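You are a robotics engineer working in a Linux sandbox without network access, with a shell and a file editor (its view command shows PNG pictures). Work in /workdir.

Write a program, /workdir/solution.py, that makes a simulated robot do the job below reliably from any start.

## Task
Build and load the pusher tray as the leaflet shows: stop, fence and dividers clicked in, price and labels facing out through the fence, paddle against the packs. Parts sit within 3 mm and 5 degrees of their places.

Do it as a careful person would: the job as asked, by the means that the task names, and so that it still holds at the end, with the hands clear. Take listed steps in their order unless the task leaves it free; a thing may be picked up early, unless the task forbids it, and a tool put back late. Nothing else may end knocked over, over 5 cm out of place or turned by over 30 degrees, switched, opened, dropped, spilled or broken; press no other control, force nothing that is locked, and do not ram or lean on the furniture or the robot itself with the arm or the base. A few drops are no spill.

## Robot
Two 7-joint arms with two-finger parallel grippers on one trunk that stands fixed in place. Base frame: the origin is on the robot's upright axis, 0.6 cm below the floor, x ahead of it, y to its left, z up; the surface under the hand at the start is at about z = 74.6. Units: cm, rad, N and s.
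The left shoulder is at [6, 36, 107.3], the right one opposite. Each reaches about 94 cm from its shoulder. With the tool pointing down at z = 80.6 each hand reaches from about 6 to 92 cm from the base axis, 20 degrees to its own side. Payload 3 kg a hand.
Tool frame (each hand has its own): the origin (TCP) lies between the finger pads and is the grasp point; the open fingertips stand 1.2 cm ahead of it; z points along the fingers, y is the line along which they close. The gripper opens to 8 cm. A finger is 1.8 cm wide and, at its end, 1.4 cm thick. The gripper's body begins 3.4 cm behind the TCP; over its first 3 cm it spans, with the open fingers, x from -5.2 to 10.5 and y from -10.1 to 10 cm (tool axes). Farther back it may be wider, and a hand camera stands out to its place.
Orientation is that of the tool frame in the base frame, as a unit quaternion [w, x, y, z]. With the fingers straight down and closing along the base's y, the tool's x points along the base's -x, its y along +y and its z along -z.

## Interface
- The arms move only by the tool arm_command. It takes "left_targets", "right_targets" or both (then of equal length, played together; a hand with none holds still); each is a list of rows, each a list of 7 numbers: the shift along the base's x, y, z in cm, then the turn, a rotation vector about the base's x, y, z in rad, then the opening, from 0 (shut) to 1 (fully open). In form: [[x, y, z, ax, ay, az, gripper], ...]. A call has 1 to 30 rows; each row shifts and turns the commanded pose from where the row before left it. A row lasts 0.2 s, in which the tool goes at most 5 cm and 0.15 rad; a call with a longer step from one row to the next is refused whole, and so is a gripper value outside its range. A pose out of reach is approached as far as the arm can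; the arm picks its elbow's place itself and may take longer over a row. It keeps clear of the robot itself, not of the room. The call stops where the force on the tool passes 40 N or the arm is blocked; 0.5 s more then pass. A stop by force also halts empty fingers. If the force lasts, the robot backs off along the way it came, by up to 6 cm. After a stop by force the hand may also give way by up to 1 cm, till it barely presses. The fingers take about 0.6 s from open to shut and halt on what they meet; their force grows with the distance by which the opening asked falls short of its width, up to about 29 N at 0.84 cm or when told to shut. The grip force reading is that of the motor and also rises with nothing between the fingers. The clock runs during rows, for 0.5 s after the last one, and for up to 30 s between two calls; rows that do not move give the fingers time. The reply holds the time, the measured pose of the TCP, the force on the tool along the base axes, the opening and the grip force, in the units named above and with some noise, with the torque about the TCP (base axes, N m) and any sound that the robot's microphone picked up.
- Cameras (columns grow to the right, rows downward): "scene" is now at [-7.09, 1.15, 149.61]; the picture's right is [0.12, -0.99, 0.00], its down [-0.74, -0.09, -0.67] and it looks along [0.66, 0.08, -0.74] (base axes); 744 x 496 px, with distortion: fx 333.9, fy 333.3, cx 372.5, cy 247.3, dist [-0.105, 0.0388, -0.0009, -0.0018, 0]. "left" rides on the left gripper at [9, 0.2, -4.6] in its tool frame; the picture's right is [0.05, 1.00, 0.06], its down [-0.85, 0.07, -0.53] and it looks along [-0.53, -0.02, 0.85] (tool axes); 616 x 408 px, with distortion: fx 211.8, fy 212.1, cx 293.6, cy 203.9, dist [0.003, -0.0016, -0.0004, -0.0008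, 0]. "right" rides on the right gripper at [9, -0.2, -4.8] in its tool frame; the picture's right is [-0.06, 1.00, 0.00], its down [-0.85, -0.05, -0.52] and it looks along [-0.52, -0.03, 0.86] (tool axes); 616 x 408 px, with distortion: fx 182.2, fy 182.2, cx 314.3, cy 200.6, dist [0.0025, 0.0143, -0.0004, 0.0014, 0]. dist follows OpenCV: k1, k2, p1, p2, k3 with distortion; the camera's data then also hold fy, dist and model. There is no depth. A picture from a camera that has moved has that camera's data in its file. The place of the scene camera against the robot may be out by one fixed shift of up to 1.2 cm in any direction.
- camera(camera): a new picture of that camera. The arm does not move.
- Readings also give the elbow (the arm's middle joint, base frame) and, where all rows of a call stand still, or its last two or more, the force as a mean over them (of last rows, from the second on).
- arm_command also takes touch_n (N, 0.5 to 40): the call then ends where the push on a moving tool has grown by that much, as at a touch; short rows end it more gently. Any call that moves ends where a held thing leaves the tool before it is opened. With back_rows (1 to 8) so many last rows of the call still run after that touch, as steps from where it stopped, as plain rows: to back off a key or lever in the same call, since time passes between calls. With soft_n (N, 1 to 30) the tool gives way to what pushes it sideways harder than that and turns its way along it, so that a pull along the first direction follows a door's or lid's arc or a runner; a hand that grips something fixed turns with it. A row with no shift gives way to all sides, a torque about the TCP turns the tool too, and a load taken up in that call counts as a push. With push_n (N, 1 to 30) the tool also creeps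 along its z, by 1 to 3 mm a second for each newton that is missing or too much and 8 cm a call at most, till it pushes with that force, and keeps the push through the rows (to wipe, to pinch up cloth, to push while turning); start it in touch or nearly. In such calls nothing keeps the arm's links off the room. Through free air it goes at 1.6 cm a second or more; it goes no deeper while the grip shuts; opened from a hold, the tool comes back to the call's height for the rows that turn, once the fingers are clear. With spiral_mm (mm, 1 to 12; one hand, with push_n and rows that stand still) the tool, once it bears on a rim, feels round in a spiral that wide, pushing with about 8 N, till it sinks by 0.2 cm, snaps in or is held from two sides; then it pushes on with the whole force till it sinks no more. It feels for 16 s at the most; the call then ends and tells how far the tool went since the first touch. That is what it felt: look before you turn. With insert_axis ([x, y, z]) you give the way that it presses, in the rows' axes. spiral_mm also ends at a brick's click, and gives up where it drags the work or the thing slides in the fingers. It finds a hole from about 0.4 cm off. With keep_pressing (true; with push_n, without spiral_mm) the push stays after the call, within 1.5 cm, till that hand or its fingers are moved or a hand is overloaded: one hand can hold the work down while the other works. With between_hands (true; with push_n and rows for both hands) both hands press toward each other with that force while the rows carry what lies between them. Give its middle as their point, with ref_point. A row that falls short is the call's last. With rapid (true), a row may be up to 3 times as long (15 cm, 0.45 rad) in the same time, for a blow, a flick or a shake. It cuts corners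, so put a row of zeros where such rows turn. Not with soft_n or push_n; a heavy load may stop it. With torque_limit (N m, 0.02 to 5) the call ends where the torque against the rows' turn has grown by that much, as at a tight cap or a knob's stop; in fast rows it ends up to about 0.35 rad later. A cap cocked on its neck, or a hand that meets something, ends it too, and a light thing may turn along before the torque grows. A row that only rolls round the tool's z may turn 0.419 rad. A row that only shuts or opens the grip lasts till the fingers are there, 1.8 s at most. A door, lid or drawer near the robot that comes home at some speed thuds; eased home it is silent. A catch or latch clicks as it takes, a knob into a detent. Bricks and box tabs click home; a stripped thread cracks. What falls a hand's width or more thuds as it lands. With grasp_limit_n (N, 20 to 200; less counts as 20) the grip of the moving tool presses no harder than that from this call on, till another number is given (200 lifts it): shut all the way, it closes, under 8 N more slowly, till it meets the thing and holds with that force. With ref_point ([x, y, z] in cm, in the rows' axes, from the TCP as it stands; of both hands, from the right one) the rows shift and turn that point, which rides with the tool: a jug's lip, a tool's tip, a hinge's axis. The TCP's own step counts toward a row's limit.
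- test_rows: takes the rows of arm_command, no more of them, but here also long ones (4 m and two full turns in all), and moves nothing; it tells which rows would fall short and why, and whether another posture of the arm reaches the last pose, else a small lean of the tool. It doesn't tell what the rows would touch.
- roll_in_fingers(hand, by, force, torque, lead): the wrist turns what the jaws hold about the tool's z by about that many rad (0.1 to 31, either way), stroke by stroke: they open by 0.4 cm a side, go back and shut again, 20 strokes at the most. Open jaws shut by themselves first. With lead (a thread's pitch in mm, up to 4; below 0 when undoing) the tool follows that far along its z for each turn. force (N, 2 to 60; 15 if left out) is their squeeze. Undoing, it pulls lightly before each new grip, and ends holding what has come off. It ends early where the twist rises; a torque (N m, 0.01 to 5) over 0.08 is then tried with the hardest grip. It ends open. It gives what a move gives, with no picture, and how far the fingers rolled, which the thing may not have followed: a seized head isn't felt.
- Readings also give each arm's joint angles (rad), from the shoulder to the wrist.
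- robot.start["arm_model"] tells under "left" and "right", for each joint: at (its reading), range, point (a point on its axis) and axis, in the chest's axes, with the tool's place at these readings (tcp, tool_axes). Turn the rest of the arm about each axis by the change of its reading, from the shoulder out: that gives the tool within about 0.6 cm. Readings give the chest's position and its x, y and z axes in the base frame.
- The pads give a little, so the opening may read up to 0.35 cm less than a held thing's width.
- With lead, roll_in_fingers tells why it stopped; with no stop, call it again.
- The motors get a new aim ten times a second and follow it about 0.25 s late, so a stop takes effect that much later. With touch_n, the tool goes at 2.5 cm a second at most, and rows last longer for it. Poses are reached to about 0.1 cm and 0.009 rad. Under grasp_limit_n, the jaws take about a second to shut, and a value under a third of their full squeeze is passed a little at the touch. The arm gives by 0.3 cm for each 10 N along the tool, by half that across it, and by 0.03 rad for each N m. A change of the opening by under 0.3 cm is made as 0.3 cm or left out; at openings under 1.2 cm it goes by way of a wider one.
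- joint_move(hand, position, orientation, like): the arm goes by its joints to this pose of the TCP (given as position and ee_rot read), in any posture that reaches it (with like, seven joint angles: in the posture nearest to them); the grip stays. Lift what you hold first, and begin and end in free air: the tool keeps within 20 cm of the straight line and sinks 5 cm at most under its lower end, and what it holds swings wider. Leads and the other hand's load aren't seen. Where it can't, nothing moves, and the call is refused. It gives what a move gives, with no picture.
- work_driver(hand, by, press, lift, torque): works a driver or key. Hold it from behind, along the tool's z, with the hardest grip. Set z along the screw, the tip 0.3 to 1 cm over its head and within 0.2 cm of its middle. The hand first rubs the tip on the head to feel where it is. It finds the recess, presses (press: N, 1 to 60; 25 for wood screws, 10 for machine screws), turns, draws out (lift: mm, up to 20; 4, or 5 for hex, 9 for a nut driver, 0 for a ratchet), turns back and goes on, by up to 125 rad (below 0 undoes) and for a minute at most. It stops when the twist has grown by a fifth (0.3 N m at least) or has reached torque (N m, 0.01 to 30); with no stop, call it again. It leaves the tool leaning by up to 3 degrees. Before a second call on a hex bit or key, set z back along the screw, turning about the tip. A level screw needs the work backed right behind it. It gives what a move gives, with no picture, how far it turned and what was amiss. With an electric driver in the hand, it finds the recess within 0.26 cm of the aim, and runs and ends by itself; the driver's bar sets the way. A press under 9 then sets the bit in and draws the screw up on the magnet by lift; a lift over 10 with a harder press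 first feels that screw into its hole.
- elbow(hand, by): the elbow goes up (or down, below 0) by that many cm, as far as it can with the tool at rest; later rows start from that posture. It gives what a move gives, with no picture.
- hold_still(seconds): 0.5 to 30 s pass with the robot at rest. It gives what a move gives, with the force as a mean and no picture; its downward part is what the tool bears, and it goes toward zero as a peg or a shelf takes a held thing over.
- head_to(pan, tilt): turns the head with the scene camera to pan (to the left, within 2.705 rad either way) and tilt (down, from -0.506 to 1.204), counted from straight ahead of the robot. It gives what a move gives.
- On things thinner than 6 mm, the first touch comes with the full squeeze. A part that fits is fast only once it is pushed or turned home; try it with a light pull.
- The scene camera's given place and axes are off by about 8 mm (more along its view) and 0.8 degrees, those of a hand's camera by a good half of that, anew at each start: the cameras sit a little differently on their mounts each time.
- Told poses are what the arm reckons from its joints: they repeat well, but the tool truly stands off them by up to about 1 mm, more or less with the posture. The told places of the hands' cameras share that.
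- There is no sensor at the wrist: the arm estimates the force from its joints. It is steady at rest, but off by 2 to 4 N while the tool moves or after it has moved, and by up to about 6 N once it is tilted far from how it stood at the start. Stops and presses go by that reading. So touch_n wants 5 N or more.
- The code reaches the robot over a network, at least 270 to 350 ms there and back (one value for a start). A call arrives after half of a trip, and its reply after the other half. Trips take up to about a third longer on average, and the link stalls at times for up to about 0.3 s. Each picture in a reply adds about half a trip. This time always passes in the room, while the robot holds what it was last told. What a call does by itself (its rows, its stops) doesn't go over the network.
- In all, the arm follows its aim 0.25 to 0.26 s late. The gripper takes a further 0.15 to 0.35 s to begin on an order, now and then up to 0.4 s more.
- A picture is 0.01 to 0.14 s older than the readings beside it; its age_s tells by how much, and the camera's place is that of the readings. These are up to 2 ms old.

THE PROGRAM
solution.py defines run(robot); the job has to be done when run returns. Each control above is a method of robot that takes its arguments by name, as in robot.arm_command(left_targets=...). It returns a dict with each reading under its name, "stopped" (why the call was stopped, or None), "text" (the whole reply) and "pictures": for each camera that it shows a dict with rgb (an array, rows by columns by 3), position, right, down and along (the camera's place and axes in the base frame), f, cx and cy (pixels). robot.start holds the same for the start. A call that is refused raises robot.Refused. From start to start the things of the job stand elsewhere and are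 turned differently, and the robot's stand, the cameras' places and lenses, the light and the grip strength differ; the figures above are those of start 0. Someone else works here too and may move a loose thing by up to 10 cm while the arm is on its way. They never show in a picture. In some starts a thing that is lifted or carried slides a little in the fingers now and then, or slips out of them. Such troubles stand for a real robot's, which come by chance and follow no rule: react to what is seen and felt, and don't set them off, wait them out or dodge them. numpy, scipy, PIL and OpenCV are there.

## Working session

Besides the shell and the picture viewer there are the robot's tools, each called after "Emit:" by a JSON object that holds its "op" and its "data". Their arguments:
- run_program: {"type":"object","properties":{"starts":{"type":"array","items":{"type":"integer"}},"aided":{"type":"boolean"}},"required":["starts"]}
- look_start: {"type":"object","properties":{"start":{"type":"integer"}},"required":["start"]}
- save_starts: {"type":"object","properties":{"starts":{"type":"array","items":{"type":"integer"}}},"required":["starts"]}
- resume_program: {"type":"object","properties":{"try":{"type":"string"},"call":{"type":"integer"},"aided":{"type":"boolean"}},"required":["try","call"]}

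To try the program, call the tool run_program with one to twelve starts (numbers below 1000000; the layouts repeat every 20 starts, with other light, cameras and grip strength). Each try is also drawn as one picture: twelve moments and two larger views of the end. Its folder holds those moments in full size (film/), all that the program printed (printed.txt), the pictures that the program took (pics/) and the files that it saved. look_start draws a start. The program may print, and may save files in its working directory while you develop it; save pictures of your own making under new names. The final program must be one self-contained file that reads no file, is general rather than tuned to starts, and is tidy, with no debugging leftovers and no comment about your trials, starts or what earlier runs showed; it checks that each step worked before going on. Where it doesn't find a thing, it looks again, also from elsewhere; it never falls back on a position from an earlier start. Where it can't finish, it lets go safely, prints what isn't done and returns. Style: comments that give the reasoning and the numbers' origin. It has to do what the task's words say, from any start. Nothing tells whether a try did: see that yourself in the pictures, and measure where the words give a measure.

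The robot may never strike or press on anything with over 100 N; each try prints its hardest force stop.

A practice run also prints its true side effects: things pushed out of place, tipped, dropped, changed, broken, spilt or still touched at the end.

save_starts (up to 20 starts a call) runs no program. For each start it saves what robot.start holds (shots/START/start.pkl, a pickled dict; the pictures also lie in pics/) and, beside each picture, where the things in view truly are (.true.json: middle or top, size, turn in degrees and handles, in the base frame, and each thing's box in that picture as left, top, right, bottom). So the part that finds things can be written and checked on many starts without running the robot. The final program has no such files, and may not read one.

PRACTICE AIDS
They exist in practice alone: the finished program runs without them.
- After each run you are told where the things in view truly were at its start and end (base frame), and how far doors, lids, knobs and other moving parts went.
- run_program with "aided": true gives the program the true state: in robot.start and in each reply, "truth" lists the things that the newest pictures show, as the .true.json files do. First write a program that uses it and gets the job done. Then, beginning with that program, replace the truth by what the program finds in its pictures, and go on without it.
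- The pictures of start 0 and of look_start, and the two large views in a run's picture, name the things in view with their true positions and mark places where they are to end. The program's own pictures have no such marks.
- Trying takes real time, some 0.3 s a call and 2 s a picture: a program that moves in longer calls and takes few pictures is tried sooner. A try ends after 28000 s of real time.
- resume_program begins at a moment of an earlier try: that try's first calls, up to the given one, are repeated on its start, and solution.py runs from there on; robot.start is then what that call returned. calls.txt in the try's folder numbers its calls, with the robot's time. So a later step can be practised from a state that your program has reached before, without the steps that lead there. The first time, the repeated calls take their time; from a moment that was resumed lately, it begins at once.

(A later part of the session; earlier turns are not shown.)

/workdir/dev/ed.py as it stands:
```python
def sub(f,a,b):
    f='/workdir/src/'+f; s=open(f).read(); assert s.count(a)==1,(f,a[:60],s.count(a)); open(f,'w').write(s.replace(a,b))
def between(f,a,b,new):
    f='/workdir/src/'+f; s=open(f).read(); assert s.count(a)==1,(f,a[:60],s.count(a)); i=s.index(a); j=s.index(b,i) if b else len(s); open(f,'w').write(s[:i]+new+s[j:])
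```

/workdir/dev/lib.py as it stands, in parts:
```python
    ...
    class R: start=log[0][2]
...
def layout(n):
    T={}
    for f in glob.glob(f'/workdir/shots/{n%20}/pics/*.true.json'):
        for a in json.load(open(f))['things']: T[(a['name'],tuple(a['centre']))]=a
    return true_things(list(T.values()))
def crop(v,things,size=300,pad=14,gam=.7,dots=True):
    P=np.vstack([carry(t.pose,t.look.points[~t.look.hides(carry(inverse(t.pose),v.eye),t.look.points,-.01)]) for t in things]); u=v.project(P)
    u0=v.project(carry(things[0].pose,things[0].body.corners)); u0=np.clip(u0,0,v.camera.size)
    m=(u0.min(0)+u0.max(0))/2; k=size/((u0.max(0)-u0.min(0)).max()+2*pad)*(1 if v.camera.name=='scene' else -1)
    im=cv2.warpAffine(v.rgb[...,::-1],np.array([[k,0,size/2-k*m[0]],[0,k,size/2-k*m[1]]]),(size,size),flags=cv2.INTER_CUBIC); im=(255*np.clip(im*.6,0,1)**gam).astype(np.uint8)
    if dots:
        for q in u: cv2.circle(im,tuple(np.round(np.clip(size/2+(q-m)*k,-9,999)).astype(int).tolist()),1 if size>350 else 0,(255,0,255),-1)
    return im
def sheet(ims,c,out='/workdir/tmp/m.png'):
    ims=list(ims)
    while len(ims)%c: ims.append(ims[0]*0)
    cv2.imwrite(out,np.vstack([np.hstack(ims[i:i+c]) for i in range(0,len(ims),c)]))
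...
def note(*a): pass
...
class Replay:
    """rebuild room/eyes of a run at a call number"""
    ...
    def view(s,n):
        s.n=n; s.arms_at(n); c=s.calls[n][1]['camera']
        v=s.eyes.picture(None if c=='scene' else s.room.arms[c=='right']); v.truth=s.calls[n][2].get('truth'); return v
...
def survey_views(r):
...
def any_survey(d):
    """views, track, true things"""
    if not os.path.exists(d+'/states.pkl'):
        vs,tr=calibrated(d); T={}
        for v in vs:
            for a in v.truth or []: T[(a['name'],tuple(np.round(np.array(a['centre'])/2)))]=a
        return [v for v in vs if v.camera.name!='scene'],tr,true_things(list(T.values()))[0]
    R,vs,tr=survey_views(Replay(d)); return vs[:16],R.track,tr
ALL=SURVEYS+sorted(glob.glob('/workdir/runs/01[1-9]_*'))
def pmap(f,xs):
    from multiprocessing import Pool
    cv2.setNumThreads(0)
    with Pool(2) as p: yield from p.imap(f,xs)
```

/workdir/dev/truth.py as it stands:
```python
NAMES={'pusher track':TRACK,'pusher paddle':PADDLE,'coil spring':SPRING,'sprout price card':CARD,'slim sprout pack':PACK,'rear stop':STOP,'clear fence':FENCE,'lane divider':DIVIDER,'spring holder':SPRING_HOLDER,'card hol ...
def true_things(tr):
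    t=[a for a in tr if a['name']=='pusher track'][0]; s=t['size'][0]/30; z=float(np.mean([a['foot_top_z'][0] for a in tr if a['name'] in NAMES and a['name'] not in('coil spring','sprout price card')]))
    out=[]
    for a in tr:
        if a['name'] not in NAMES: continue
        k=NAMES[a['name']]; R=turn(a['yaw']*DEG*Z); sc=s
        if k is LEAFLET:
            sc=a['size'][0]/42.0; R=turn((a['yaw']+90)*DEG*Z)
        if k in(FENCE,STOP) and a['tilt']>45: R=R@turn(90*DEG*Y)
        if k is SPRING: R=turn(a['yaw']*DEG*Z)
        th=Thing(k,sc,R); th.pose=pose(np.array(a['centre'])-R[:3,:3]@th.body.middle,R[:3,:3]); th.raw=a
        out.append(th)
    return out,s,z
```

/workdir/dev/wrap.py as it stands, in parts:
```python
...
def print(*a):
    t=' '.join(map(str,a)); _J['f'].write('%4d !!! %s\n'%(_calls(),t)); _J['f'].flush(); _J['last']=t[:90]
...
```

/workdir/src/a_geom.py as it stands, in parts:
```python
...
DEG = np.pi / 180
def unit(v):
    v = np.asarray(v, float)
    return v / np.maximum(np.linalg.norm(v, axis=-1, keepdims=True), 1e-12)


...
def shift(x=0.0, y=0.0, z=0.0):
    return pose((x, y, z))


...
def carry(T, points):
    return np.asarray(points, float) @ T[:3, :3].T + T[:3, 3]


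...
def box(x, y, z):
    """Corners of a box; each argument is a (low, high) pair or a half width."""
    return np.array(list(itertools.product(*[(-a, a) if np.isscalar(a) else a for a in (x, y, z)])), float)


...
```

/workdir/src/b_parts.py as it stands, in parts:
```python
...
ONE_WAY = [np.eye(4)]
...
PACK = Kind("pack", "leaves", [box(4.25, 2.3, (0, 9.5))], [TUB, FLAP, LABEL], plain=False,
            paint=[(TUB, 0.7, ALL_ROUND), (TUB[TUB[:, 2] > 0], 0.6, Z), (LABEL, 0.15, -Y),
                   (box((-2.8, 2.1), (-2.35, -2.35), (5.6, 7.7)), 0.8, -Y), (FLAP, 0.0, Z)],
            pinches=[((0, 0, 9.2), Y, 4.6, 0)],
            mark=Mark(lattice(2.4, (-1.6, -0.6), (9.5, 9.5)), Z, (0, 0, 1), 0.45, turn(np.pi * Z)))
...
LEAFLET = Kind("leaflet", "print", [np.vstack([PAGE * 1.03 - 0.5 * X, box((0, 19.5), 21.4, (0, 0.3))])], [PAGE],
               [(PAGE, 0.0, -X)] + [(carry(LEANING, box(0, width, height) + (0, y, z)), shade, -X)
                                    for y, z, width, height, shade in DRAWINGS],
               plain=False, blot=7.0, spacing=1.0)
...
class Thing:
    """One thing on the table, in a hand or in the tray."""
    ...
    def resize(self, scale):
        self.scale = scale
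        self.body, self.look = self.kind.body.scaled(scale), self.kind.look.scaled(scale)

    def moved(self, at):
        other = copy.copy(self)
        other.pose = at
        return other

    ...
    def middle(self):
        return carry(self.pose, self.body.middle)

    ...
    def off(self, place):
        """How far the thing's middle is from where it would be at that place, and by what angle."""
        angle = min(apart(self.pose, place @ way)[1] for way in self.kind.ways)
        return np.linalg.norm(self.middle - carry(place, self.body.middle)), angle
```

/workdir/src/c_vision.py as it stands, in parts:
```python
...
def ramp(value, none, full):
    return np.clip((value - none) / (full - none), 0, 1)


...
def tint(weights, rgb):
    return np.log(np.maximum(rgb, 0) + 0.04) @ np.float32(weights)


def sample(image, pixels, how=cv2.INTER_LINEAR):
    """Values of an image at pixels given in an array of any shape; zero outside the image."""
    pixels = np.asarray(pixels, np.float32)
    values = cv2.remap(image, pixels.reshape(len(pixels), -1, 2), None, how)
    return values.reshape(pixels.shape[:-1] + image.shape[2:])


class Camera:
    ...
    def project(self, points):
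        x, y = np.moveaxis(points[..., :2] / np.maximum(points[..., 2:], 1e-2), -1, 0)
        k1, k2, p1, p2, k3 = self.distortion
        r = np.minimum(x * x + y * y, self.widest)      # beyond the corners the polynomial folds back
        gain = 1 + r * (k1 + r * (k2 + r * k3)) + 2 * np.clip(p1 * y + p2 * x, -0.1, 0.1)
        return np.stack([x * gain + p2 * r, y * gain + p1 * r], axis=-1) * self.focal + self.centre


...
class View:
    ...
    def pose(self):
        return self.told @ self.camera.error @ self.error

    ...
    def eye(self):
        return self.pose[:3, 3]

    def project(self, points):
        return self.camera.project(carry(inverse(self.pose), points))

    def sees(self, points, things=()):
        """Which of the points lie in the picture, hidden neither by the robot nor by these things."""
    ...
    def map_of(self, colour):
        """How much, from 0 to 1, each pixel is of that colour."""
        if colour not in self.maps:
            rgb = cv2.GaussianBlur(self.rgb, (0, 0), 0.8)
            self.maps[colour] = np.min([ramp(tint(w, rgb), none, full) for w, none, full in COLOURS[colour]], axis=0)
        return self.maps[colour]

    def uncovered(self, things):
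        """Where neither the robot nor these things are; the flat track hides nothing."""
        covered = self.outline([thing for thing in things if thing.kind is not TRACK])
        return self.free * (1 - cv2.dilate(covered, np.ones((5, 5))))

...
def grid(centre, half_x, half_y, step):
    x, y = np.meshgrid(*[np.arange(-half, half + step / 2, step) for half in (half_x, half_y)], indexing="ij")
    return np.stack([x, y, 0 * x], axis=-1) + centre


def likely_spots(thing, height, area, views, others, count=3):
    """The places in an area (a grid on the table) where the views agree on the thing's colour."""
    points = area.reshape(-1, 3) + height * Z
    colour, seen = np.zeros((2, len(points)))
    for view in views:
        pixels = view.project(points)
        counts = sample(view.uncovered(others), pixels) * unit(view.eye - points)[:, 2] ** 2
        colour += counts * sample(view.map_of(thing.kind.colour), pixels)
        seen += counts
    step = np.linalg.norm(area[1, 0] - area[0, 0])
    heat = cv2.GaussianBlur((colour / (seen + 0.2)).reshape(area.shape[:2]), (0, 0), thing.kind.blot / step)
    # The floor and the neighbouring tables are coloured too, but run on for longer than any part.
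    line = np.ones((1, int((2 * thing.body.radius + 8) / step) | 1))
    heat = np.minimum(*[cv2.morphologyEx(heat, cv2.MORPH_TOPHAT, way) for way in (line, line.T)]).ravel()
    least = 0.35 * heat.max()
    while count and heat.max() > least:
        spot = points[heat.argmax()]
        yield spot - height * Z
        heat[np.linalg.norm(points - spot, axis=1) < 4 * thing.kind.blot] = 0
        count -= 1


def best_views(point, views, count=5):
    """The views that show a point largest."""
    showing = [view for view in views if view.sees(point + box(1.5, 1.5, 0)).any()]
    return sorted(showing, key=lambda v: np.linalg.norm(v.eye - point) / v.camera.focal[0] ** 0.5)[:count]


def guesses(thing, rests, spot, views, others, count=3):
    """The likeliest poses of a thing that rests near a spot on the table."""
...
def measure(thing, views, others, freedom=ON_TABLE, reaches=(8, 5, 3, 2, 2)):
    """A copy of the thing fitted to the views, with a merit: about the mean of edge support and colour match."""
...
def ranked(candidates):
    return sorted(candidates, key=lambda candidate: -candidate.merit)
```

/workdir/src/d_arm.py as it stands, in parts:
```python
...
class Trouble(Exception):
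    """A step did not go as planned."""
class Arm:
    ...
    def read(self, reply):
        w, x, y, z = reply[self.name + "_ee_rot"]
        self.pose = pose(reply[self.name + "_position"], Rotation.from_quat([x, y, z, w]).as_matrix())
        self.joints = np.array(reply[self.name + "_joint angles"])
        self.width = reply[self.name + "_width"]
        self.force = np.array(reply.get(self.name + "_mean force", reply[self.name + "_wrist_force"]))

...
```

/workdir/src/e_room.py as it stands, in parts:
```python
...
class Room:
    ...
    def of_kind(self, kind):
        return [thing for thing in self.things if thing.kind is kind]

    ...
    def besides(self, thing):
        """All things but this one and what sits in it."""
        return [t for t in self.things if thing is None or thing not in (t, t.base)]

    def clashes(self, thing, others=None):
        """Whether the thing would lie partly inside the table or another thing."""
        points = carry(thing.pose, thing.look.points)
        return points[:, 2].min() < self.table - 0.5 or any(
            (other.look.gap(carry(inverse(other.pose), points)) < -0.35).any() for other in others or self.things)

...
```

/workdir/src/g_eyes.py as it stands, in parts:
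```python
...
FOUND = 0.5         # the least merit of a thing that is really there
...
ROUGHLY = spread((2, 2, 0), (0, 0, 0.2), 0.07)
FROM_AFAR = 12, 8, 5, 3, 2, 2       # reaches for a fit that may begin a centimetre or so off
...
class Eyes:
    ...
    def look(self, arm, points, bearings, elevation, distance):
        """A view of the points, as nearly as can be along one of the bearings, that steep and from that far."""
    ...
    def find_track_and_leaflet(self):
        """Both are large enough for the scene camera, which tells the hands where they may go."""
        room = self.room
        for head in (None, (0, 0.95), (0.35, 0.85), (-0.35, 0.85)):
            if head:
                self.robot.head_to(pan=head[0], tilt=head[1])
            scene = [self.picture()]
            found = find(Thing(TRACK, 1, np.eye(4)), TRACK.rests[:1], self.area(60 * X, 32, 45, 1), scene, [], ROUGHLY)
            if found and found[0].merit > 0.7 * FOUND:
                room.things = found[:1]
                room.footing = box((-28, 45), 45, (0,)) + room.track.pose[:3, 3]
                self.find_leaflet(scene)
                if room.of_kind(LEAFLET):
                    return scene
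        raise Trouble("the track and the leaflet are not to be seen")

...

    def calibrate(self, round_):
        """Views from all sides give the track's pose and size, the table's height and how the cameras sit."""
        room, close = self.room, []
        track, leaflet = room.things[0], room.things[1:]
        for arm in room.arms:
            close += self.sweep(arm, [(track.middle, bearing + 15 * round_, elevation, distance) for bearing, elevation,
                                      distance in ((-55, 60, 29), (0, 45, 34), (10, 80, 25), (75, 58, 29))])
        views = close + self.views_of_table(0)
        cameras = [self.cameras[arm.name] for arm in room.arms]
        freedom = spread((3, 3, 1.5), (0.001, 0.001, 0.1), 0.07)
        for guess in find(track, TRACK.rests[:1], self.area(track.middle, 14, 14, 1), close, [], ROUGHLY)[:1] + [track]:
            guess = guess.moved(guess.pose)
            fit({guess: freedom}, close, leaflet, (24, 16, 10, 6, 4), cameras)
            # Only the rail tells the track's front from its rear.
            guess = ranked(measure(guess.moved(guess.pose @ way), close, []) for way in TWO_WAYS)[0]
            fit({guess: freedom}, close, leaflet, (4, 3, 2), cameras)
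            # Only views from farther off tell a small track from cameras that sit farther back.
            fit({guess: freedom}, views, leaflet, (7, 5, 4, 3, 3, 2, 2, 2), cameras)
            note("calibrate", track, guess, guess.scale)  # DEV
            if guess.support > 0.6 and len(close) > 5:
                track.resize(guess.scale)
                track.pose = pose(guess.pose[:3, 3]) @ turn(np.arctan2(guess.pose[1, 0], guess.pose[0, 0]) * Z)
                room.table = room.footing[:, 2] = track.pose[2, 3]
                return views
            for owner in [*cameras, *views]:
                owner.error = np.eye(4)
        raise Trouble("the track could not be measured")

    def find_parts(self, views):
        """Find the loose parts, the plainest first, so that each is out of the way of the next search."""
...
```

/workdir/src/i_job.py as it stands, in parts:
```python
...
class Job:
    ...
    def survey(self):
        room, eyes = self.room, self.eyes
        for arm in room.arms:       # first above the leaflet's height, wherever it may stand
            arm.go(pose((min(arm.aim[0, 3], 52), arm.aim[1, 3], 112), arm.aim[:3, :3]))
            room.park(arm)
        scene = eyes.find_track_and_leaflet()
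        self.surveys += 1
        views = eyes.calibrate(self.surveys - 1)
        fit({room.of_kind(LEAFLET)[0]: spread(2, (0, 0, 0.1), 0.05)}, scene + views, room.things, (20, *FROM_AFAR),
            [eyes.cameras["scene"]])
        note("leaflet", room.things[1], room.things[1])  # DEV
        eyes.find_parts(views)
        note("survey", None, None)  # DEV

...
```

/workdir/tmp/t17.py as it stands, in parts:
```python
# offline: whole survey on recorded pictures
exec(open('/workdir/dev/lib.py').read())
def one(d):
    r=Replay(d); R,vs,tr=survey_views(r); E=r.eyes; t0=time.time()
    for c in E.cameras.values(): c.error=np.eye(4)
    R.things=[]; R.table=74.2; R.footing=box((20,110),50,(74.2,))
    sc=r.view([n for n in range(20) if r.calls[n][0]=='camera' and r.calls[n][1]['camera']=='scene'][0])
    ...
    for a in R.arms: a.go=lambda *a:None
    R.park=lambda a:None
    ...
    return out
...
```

```bash
cd /workdir && export OMP_NUM_THREADS=1 && cat > tmp/t19.py <<'E'
exec(open('/workdir/dev/lib.py').read())
d='/workdir/runs/011_start2'
r=Replay(d); R,vs,tr=survey_views(r); E=r.eyes
for c in E.cameras.values(): c.error=np.eye(4)
R.things=[]; R.table=74.2; R.footing=box((20,110),50,(74.2,))
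sc=r.view([n for n in range(20) if r.calls[n][0]=='camera' and r.calls[n][1]['camera']=='scene'][0])
E.picture=lambda arm=None:sc; q=[vs[:4],vs[4:8]]; E.sweep=lambda *a:q.pop(0); E.views_of_table=lambda k:vs[8:16]
for a in R.arms: a.go=lambda *a:None
R.park=lambda a:None
_f=find
def find(thing,rests,*a,**k):
    o=_f(thing,rests,*a,**k)
    if thing.kind is PACK: print('find',rests[0][2,:3],[(c.middle.round(1).tolist(),round(c.merit,2),round(c.support,2),bool(R.clashes(c,R.besides(thing)))) for c in o])
    return o
r.job.survey()
print([t.middle for t in tr if t.kind is PACK]); print([t.middle for t in R.of_kind(PACK)])
ims=[]
for t in [t for t in tr if t.kind is PACK]+R.of_kind(PACK)[2:]:
    for v in best_views(t.middle,vs,4):
        ims.append(crop(v,[t],200,dots=False)); w=copy.copy(v); w.rgb=np.dstack([v.map_of('leaves')]*3)*1.6; ims.append(crop(w,[t],200,dots=True))
sheet(ims,8)
E
python tmp/t19.py
```

```text
find [0. 0. 1.] [([71.8, 5.0, 78.2], np.float64(0.84), np.float64(0.69), False), ([71.8, 5.0, 78.2], np.float64(0.83), np.float64(0.68), False), ([71.9, 5.0, 78.2], np.float64(0.76), np.float64(0.53), False), ([72.1, 4.5, 78.2], np.float64(0.67), np.float64(0.41), False), ([72.2, 4.8, 78.2], np.float64(0.66), np.float64(0.41), False), ([72.2, 4.7, 78.2], np.float64(0.63), np.float64(0.39), False), ([86.7, -1.6, 78.2], np.float64(0.6), np.float64(0.47), False), ([88.3, -3.4, 78.2], np.float64(0.55), np.float64(0.38), False), ([88.5, -2.3, 78.2], np.float64(0.47), np.float64(0.24), False)]
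find [0. 0. 1.] [([54.7, 7.3, 78.2], np.float64(0.78), np.float64(0.69), False), ([86.7, -1.6, 78.2], np.float64(0.6), np.float64(0.47), False), ([88.3, -3.4, 78.2], np.float64(0.55), np.float64(0.38), False), ([87.9, -2.6, 78.2], np.float64(0.49), np.float64(0.28), False), ([55.9, 8.6, 78.2], np.float64(0.48), np.float64(0.34), False), ([88.5, -2.3, 78.2], np.float64(0.47), np.float64(0.24), False), ([86.5, -2.4, 78.2], np.float64(0.46), np.float64(0.2), False), ([55.0, 7.6, 78.2], np.float64(0.46), np.float64(0.39), False), ([88.3, -4.1, 78.2], np.float64(0.46), np.float64(0.21), False)]
find [0. 0. 1.] [([86.7, -1.6, 78.2], np.float64(0.6), np.float64(0.47), False), ([88.3, -3.4, 78.2], np.float64(0.55), np.float64(0.38), False), ([88.0, -2.3, 78.2], np.float64(0.55), np.float64(0.38), False), ([88.5, -2.3, 78.2], np.float64(0.47), np.float64(0.24), False), ([52.8, -26.1, 78.2], np.float64(0.47), np.float64(0.25), True), ([86.5, -2.4, 78.2], np.float64(0.46), np.float64(0.2), False), ([88.3, -4.1, 78.2], np.float64(0.46), np.float64(0.21), False), ([53.8, -25.9, 78.2], np.float64(0.42), np.float64(0.26), True), ([51.5, -25.5, 78.2], np.float64(0.38), np.float64(0.22), True)]
find [1. 0. 0.] [([85.3, -1.7, 77.7], np.float64(0.56), np.float64(0.35), False), ([87.5, -4.3, 77.7], np.float64(0.55), np.float64(0.36), False), ([85.9, -2.4, 77.7], np.float64(0.48), np.float64(0.23), False), ([88.2, -2.6, 77.7], np.float64(0.48), np.float64(0.28), False), ([88.6, -5.7, 77.7], np.float64(0.47), np.float64(0.22), False), ([87.1, -1.6, 77.7], np.float64(0.46), np.float64(0.2), False), ([50.9, -20.8, 77.7], np.float64(0.44), np.float64(0.27), True), ([51.2, -23.6, 77.7], np.float64(0.43), np.float64(0.25), True), ([50.6, -23.2, 77.7], np.float64(0.41), np.float64(0.23), True)]
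find [0. 1. 0.] [([90.5, -4.9, 75.8], np.float64(0.62), np.float64(0.48), False), ([58.2, -5.2, 75.8], np.float64(0.56), np.float64(0.45), True), ([59.9, -5.9, 75.9], np.float64(0.54), np.float64(0.43), True), ([88.6, -4.3, 75.8], np.float64(0.53), np.float64(0.27), False), ([52.4, -25.2, 75.8], np.float64(0.53), np.float64(0.37), True), ([90.0, -5.9, 75.8], np.float64(0.52), np.float64(0.27), False), ([57.8, -5.4, 75.8], np.float64(0.51), np.float64(0.36), True), ([52.1, -25.0, 75.9], np.float64(0.49), np.float64(0.29), True), ([52.4, -24.3, 75.8], np.float64(0.46), np.float64(0.25), True)]
find [ 0. -1.  0.] [([59.6, -6.1, 75.8], np.float64(0.52), np.float64(0.44), True), ([89.4, -4.3, 75.8], np.float64(0.48), np.float64(0.3), False), ([52.5, -25.4, 75.8], np.float64(0.46), np.float64(0.33), True), ([58.5, -9.1, 75.8], np.float64(0.43), np.float64(0.29), True), ([57.9, -11.3, 75.8], np.float64(0.42), np.float64(0.28), True), ([50.7, -24.0, 75.8], np.float64(0.42), np.float64(0.28), True), ([51.6, -24.6, 75.8], np.float64(0.42), np.float64(0.27), True), ([91.9, -6.4, 75.8], np.float64(0.34), np.float64(0.0), False), ([89.8, -5.8, 75.8], np.float64(0.34), np.float64(0.0), False)]
find [-1.  0.  0.] [([85.5, -1.7, 77.7], np.float64(0.58), np.float64(0.39), False), ([85.6, -1.7, 77.7], np.float64(0.58), np.float64(0.38), False), ([85.8, -3.2, 77.7], np.float64(0.49), np.float64(0.27), False), ([87.2, -1.9, 77.7], np.float64(0.48), np.float64(0.21), False), ([86.4, -2.8, 77.7], np.float64(0.47), np.float64(0.24), False), ([87.3, -1.9, 77.7], np.float64(0.47), np.float64(0.2), False), ([50.5, -19.7, 77.7], np.float64(0.47), np.float64(0.32), True), ([50.9, -20.3, 77.7], np.float64(0.46), np.float64(0.29), True), ([50.7, -22.7, 77.7], np.float64(0.42), np.float64(0.23), True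)]
find [ 0.  0. -1.] [([86.8, -1.6, 78.2], np.float64(0.58), np.float64(0.47), False), ([85.2, -1.8, 78.2], np.float64(0.56), np.float64(0.39), False), ([84.5, -1.4, 78.2], np.float64(0.55), np.float64(0.4), False), ([87.3, -3.5, 78.2], np.float64(0.55), np.float64(0.41), False), ([87.8, -2.2, 78.2], np.float64(0.53), np.float64(0.37), False), ([85.8, -3.2, 78.2], np.float64(0.49), np.float64(0.27), False), ([51.1, -22.2, 78.2], np.float64(0.44), np.float64(0.26), True), ([50.8, -24.3, 78.2], np.float64(0.43), np.float64(0.24), True), ([50.9, -24.4, 78.2], np.float64(0.42), np.float64(0.25), True)]
find [0. 0. 1.] [([71.8, 5.0, 78.2], np.float64(0.84), np.float64(0.69), False), ([72.0, 4.9, 78.2], np.float64(0.69), np.float64(0.45), False), ([72.0, 4.5, 78.2], np.float64(0.67), np.float64(0.4), False)]
find [0. 0. 1.] [([54.7, 7.3, 78.2], np.float64(0.78), np.float64(0.69), False)]
find [0. 0. 1.] [([85.3, -1.8, 78.2], np.float64(0.58), np.float64(0.43), False), ([88.6, -3.4, 78.2], np.float64(0.55), np.float64(0.39), False), ([88.1, -2.4, 78.2], np.float64(0.53), np.float64(0.34), False)]
find [1. 0. 0.] [([85.5, -1.8, 77.7], np.float64(0.56), np.float64(0.34), False), ([87.9, -2.6, 77.7], np.float64(0.44), np.float64(0.2), False), ([88.0, -5.1, 77.7], np.float64(0.44), np.float64(0.16), False)]
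find [0. 1. 0.] [([81.0, -3.9, 75.8], np.float64(0.68), np.float64(0.56), False), ([80.8, -5.6, 75.8], np.float64(0.63), np.float64(0.54), False), ([81.0, -3.4, 75.8], np.float64(0.52), np.float64(0.35), False)]
find [ 0. -1.  0.] [([81.0, -3.9, 75.8], np.float64(0.65), np.float64(0.49), False), ([80.8, -5.7, 75.8], np.float64(0.6), np.float64(0.49), False), ([81.1, -3.0, 75.8], np.float64(0.58), np.float64(0.46), False)]
find [-1.  0.  0.] [([85.5, -1.8, 77.7], np.float64(0.55), np.float64(0.32), False), ([85.8, -3.1, 77.7], np.float64(0.51), np.float64(0.29), False), ([88.2, -2.4, 77.7], np.float64(0.48), np.float64(0.24), False)]
find [ 0.  0. -1.] [([87.3, -3.5, 78.2], np.float64(0.55), np.float64(0.41), False), ([86.7, -2.2, 78.2], np.float64(0.52), np.float64(0.34), False), ([85.2, -1.8, 78.2], np.float64(0.5), np.float64(0.29), False)]
[array([71.8,  5. , 78.2]), array([54.7,  7.2, 78.2]), array([ 34.6, -30.9,  78.2])]
[array([71.77,  5.02, 78.24]), array([54.71,  7.27, 78.22]), array([80.97, -3.86, 75.82])]
```

View /workdir/tmp/m.png

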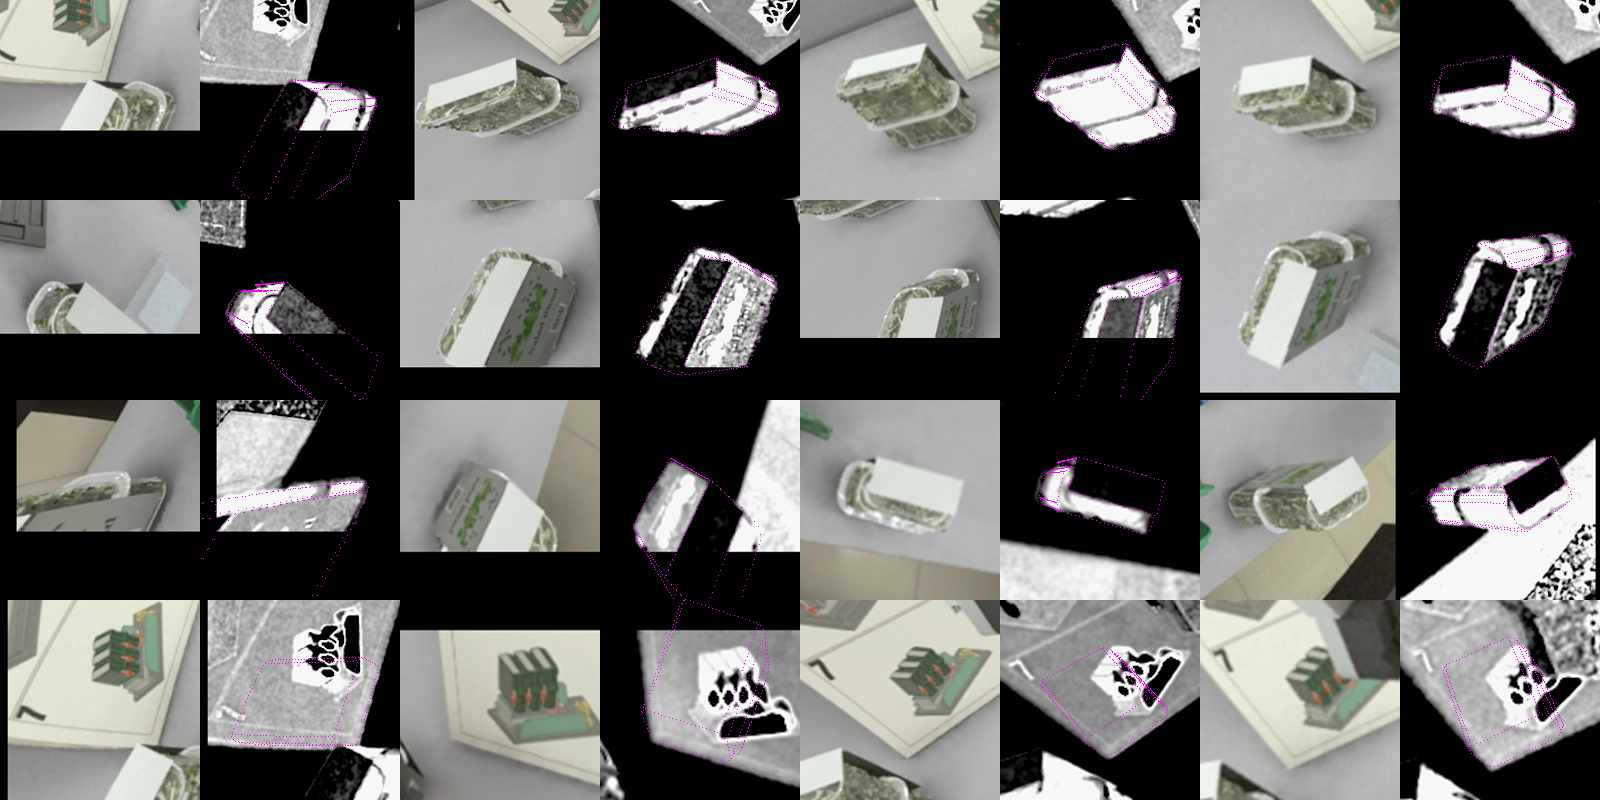

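```bash
cd /workdir && export OMP_NUM_THREADS=1 && cat > tmp/t19.py <<'E'
exec(open('/workdir/dev/lib.py').read())
def one(d):
    r=Replay(d); R,vs,tr=survey_views(r); E=r.eyes
    for c in E.cameras.values(): c.error=np.eye(4)
    R.things=[]; R.table=74.2; R.footing=box((20,110),50,(74.2,))
    sc=r.view([n for n in range(20) if r.calls[n][0]=='camera' and r.calls[n][1]['camera']=='scene'][0])
    E.picture=lambda arm=None:sc; q=[vs[:4],vs[4:8]]; E.sweep=lambda *a:q.pop(0); E.views_of_table=lambda k:vs[8:16]
    for a in R.arms: a.go=lambda *a:None
    R.park=lambda a:None
    E.find_parts=lambda v:None
    r.job.survey()
    L=R.things[1]; T=[t for t in tr if t.kind is LEAFLET][0]
    print(d,L.pose[:3,3],L.scale,np.degrees(np.arctan2(L.pose[1,0],L.pose[0,0])),L.support,T.pose[:3,3],T.scale,T.raw)
    ims=[]
    for v in [sc]+best_views(L.middle,vs,3):
        ims.append(crop(v,[L],400))
    return ims
sheet(sum(pmap(one,['/workdir/runs/011_start%d'%i for i in (2,5,0)]),[]),4)
E
python tmp/t19.py
```

```text
/workdir/runs/011_start5 [ 74.08 -11.55  72.81] 0.9076028360993619 15.39660614966676 0.3886512501152992 [ 80.41 -10.5   72.72] 0.9333333333333333 {'name': 'leaflet', 'centre': [89.0, -8.2, 85.7], 'size': [39.2, 18.0, 24.8], 'yaw': -75.0, 'tilt': 0, 'foot_top_z': [73.3, 98.0]}
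/workdir/runs/011_start2 [ 75.41 -21.99  75.74] 1.07821388227225 -5.672767428802162 0.6252683269452898 [ 74.69 -21.85  72.9 ] 1.0571428571428572 {'name': 'leaflet', 'centre': [84.7, -22.9, 87.6], 'size': [44.4, 20.4, 28.1], 'yaw': -96.0, 'tilt': 0, 'foot_top_z': [73.5, 101.6]}
/workdir/runs/011_start0 [82.16 -8.78 75.1 ] 1.088187656740794 16.24702990455439 0.5021382777648628 [81.51 -8.64 73.96] 1.0595238095238095 {'name': 'leaflet', 'centre': [91.3, -6.2, 88.7], 'size': [44.5, 20.4, 28.1], 'yaw': -76.0, 'tilt': 0, 'foot_top_z': [74.6, 102.7]}
```

View /workdir/tmp/m.png

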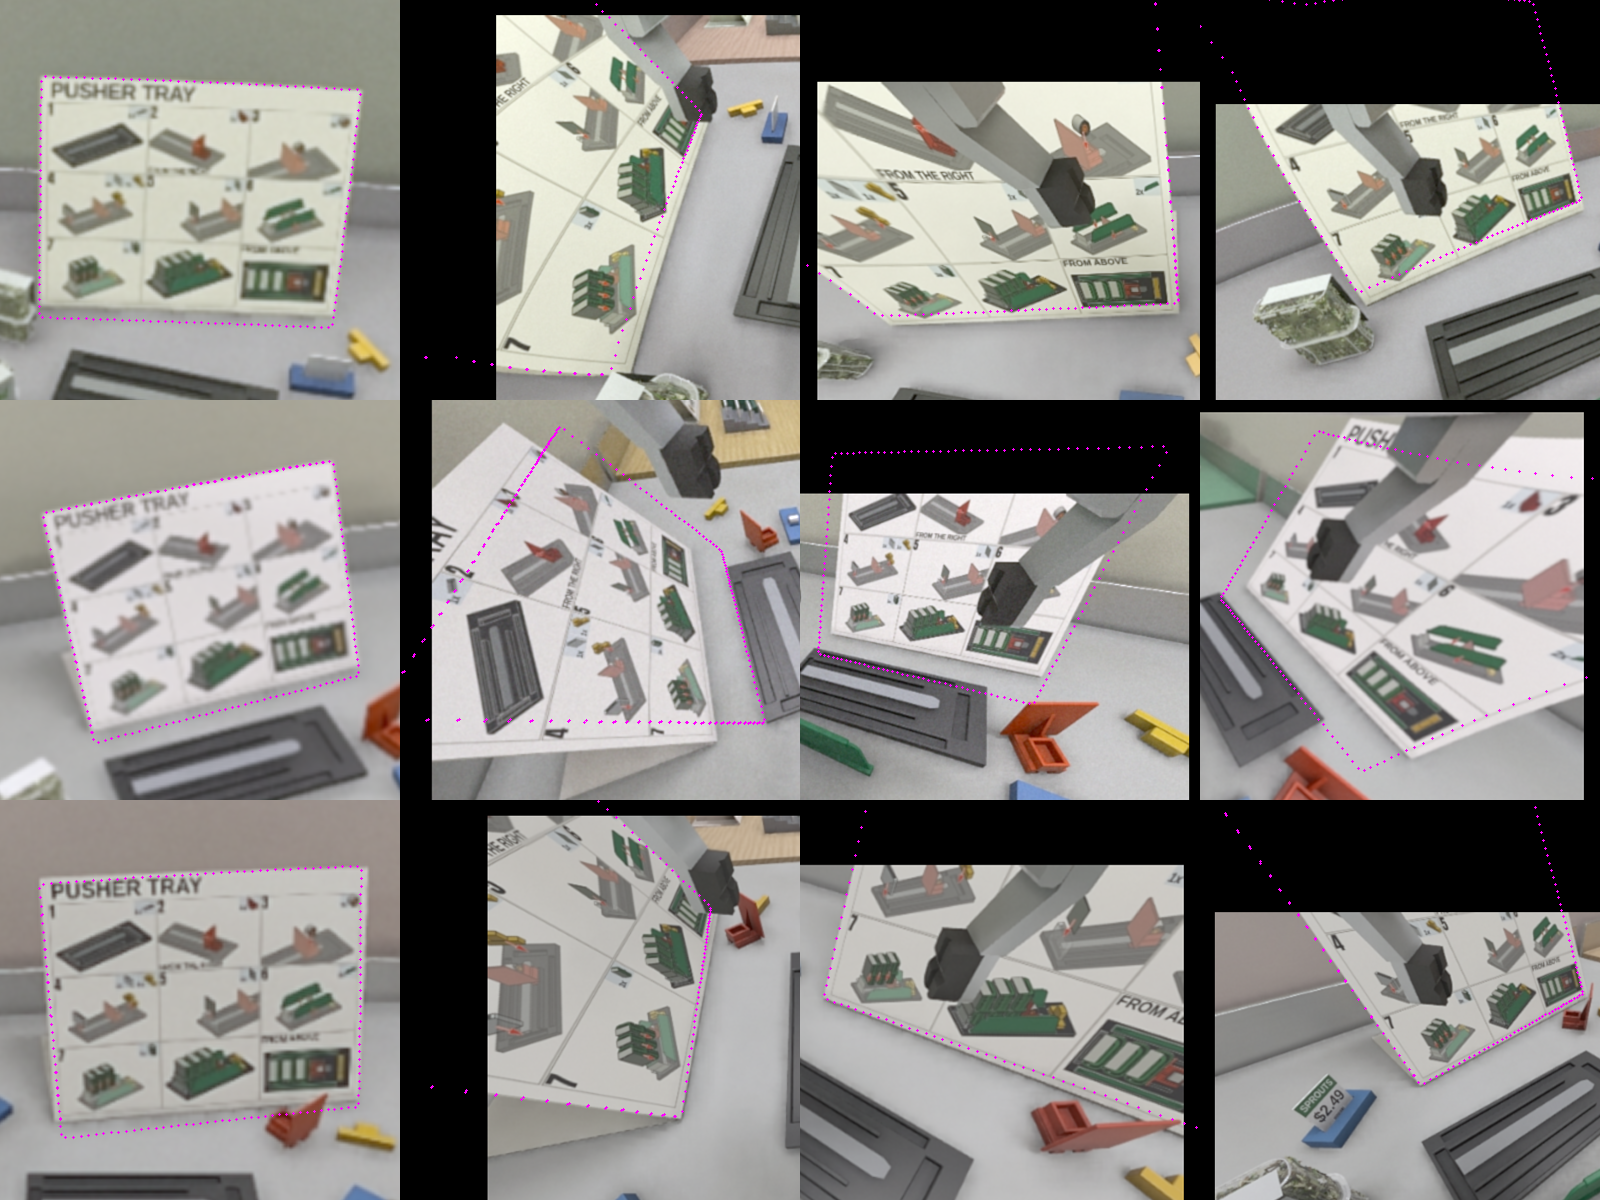

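```bash
cd /workdir; export OMP_NUM_THREADS=1 && cat > tmp/t19.py <<'E'
exec(open('/workdir/dev/lib.py').read())
def one(d):
    vs,track,tr=any_survey(d); T=[t for t in tr if t.kind is LEAFLET][0]; table=track.pose[2,3]; t0=time.time()
    rng=np.random.default_rng(1)
    spot=np.r_[T.middle[:2]+rng.normal(0,3,2),table]
    near=[v for v in vs if v.sees(carry(T.pose,T.look.points)).mean()>0.4][:16]
    found=[]
    for scale in (0.95,1.05):
        page=Thing(LEAFLET,scale,np.eye(4))
        found+=[measure(page.moved(G),near,[track],ROUGHLY,FROM_AFAR) for G in guesses(page,ONE_WAY,spot,near,[track],1)]
    out=d.split('/')[-1]+' n%d %.0fs'%(len(near),time.time()-t0)
    for L in ranked(found): out+=' | %s %.1f s%.3f m%.2f sup%.2f'%((L.pose-T.pose)[:2,3],L.off(T.pose)[1]/DEG,L.scale/T.scale,L.merit,L.support)
    return out
for o in pmap(one,ALL): print(o)
E
python tmp/t19.py
```

```text
007_start3 n8 4s | [0.28 0.12] 0.4 s1.033 m0.75 sup0.81 | [0.28 0.12] 0.4 s1.033 m0.75 sup0.81
007_start7 n8 4s | [0.17 0.23] 0.0 s1.036 m0.67 sup0.67 | [ 0.13 -1.04] 0.1 s1.106 m0.52 sup0.54
008_start100 n6 3s | [ 0.42 -0.2 ] 0.0 s1.035 m0.65 sup0.64 | [ 0.96 -2.24] 0.0 s0.936 m0.55 sup0.54
008_start101 n2 1s | [ 0.13 -0.02] 0.3 s1.032 m0.75 sup0.80 | [0.3 1.3] 0.3 s1.098 m0.53 sup0.54
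008_start102 n9 5s | [0.43 0.36] 0.4 s1.004 m0.71 sup0.73 | [ 0.4  -0.17] 0.4 s0.877 m0.54 sup0.55
008_start104 n10 5s | [ 0.25 -0.16] 0.4 s1.027 m0.65 sup0.65 | [ 0.19 -1.76] 0.3 s0.899 m0.59 sup0.64
008_start106 n8 4s | [0.22 0.69] 0.1 s1.001 m0.77 sup0.77 | [0.18 0.18] 0.1 s1.028 m0.73 sup0.75
008_start108 n5 3s | [ 0.2  -0.06] 0.0 s1.036 m0.70 sup0.72 | [ 0.09 -1.28] 0.1 s0.895 m0.61 sup0.59
008_start109 n10 5s | [0.28 0.24] 0.3 s1.032 m0.74 sup0.77 | [ 0.05 -1.23] 0.4 s0.914 m0.61 sup0.62
008_start112 n7 4s | [0.27 0.62] 0.3 s1.003 m0.73 sup0.75 | [-0.16 -1.64] 0.3 s0.898 m0.62 sup0.67
008_start113 n11 5s | [ 0.29 -0.16] 0.3 s1.022 m0.69 sup0.67 | [ 0.29 -0.16] 0.3 s1.023 m0.69 sup0.67
008_start114 n4 2s | [0.45 0.06] 0.5 s1.040 m0.67 sup0.66 | [ 0.17 -1.54] 0.5 s0.918 m0.60 sup0.55
008_start116 n9 4s | [ 0.14 -0.11] 0.1 s0.968 m0.70 sup0.65 | [0.07 0.05] 0.2 s1.030 m0.68 sup0.67
008_start117 n9 5s | [ 0.35 -0.17] 0.4 s1.029 m0.69 sup0.69 | [ 0.02 -1.63] 0.3 s0.909 m0.63 sup0.63
011_start0 n7 4s | [0.65 0.17] 0.2 s1.029 m0.72 sup0.74 | [ 1.23 -2.03] 0.2 s0.924 m0.67 sup0.71
011_start1 n3 2s | [0.06 0.01] 0.5 s1.029 m0.75 sup0.81 | [-1.18  1.5 ] 4.1 s1.082 m0.45 sup0.31
011_start2 n8 5s | [-0.14 -0.16] 0.3 s1.015 m0.77 sup0.84 | [-0.22 -1.04] 0.3 s0.907 m0.69 sup0.69
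011_start4 n5 3s | [0.39 0.64] 0.7 s0.995 m0.72 sup0.73 | [ 0.36 -1.39] 0.6 s0.900 m0.66 sup0.70
011_start5 n13 8s | [0.18 0.03] 0.5 s1.033 m0.69 sup0.72 | [0.04 0.73] 0.2 s1.067 m0.57 sup0.59
011_start7 n9 5s | [0.16 0.06] 0.2 s1.035 m0.67 sup0.68 | [0.19 0.6 ] 0.2 s1.065 m0.61 sup0.63
```

```bash
cd /workdir && export OMP_NUM_THREADS=1 && python - <<'E'
exec(open('dev/ed.py').read())
between('g_eyes.py','''                self.find_leaflet(scene)
''','''    def calibrate(''','''                if self.find_leaflet(room.track.middle + box((26,), (-15, 0, 15), (0,)), scene):
                    return
        raise Trouble("the track and the leaflet behind it are not to be seen")

    def find_leaflet(self, spots, views):
        """Seek the leaflet, which has a size of its own, near these spots. Tells whether it was found."""
        room, track = self.room, self.room.things[:1]
        pages = [page.moved(T) for page in [Thing(LEAFLET, scale, np.eye(4)) for scale in (0.97, 1.02, 1.07)]
                 for spot in spots for T in guesses(page, ONE_WAY, (*spot[:2], room.table), views, track, 1)]
        found = ranked(measure(page, views, track, ROUGHLY, FROM_AFAR) for page in pages)
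        # Its three columns of drawings are much alike, so a match may be one column off.
        found += [measure(page.moved(page.pose @ shift(y=y * page.scale)), views, track, ROUGHLY, FROM_AFAR)
                  for page in found[:2] for y in (-13, 0, 13)]
        found = [page for page in ranked(found) if page.merit > FOUND and not room.clashes(page, track)]
        note("search", found[0] if found else None, found[0] if found else None)  # DEV
        room.things[1:] = found[:1] or room.things[1:]
        return bool(found)

''')
between('i_job.py','''        scene = eyes.find_track_and_leaflet()''','''        eyes.find_parts(views)''','''        eyes.find_track_and_leaflet()
        self.surveys += 1
        views = eyes.calibrate(self.surveys - 1)
        page = carry(room.things[1].pose, room.things[1].look.points)
        eyes.find_leaflet([room.things[1].middle], sorted(views, key=lambda view: -view.sees(page).mean())[:7])
''')
sub('c_vision.py','def likely_spots(thing, height, area, views, others, count=3):','def likely_spots(thing, height, area, views, others, count=4):')
E
time python tmp/t17.py '011_*'
cat > tmp/t20.py <<'E'
# scene-only track+leaflet on all saved shots
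exec(open('/workdir/dev/lib.py').read())
def one(d):
    class R: start=pickle.load(open(d+'/start.pkl','rb'))
    R.camera=lambda camera:R.start
    def no(**k): raise Trouble('head')
    R.head_to=no
    j=Job(R); t0=time.time(); tr=layout(int(d.split('/')[-1]))[0]
    try: j.eyes.find_track_and_leaflet()
    except Trouble as e: return d+' '+str(e)
    T=[t for t in tr if t.kind is LEAFLET]
    return d.split('/')[-1]+':%.1f'%(np.linalg.norm((j.room.things[1].middle-T[0].middle)[:2]) if T else -1)+'(%.0fs)'%(time.time()-t0)
print(*pmap(one,sorted(glob.glob('/workdir/shots/*'))))
E
python tmp/t20.py
```

```text
011_start0 47s tr 0.1 le 0.9 di 0.1 di 0.1 pa 0.0 st 0.1 sp 0.1 ca 0.0 pa 0.1 pa 0.1 pa 0.1 fe 0.1 sp 0.1 pr 0.1
011_start1 45s tr 0.1 le 0.8 di 0.1 di 0.1 pa 0.1 st 0.1 sp 0.1 ca 0.1 pa 0.1 pa 0.1 pa 0.1 fe 0.1 sp 0.1 pr 0.2
011_start2 68s tr 0.1 le 0.4 di 0.1 di 0.1 pa 0.1 st 0.1 sp 0.1 ca 0.1 pa 0.0 pa 0.1 pa 14.7/67 fe 0.1 sp 0.1 pr 0.1
011_start4 50s tr 0.1 le 0.8 di 0.1 di 0.1 pa 0.1 st 0.1 sp 0.1 ca 0.1 pa 0.1 pa 0.1 pa 0.1 fe 0.1 sp 0.1 pr 0.2
011_start5 47s tr 0.1 le 0.9 di 0.1 di 0.1 pa 0.1 st 0.2 sp 0.2 ca 0.1 pa 0.1 pa 0.1 pa 0.1 fe 0.1 sp 0.1 pr 0.1
011_start7 47s tr 0.1 le 1.0 di 0.1 di 0.2 pa 0.2 st 0.2 sp 0.2 ca 0.2 pa 0.2 pa 0.2 pa 0.1 fe 0.1 sp 0.2 pr 0.2
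0:3.1(5s) 1:1.5(5s) 10:-1.0(4s) 1003:-1.0(5s) 1018:1.1(5s) 11:2.2(5s) 12:4.9(5s) 13:0.4(5s) 14:5.4(5s) 15:1.9(5s) 16:3.0(5s) 17:4.4(5s) 18:2.9(5s) 19:-1.0(5s) 2:3.1(5s) 20:2.3(5s) 21:1.1(5s) 3:-1.0(4s) 4:1.7(5s) 40:2.7(5s) 41:2.0(5s) 5:-1.0(5s) 6:0.9(5s) 7:1.3(5s) 8:1.1(5s) 9:3.1(5s)
real	2m41.851s
user	5m3.315s
sys	0m1.240s
```

```bash
cd /workdir && export OMP_NUM_THREADS=1 && cat > tmp/t19.py <<'E'
exec(open('/workdir/dev/lib.py').read())
def heat_of(thing,height,area,views,others,tex=False):
    points = area.reshape(-1, 3) + height * Z
    colour, seen = np.zeros((2, len(points)))
    for view in views:
        pixels = view.project(points)
        counts = sample(view.uncovered(others), pixels) * unit(view.eye - points)[:, 2] ** 2
        m=view.map_of(thing.kind.colour)
        if tex:
            g=tint((0,1,0),view.rgb); h=abs(g-cv2.medianBlur(g,5)); h=cv2.GaussianBlur(np.minimum(h,.06),(0,0),2.5); m=m*ramp(h,0.008,0.02)
        colour += counts * sample(m, pixels)
        seen += counts
    step = np.linalg.norm(area[1, 0] - area[0, 0])
    heat = cv2.GaussianBlur((colour / (seen + 0.2)).reshape(area.shape[:2]), (0, 0), thing.kind.blot / step)
    line = np.ones((1, int((2 * thing.body.radius + 8) / step) | 1))
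    return heat,np.minimum(*[cv2.morphologyEx(heat, cv2.MORPH_TOPHAT, way) for way in (line, line.T)])
def one(d):
    vs,track,tr=any_survey(d); table=track.pose[2,3]
    for t in tr:
        if t.kind is LEAFLET: t.resize(t.scale*1.03); t.pose[2,3]=table
    area=grid((*track.middle[:2],table),34,54,.6); P=[t for t in tr if t.kind is PACK]; O=[t for t in tr if t.kind is not PACK]
    hs=[*heat_of(P[0],4.7,area,vs,O),heat_of(P[0],4.7,area,vs,O,True)[1]]
    im=np.hstack([cv2.copyMakeBorder(np.uint8(255*np.clip(h[::-1,::-1]*1.5,0,1)),1,1,1,1,0,value=128) for h in hs]); cv2.putText(im,d.split('start')[-1],(3,14),0,.4,255,1); return im
sheet(pmap(one,ALL),3)
E
python tmp/t19.py
```

```text
(no output)
```

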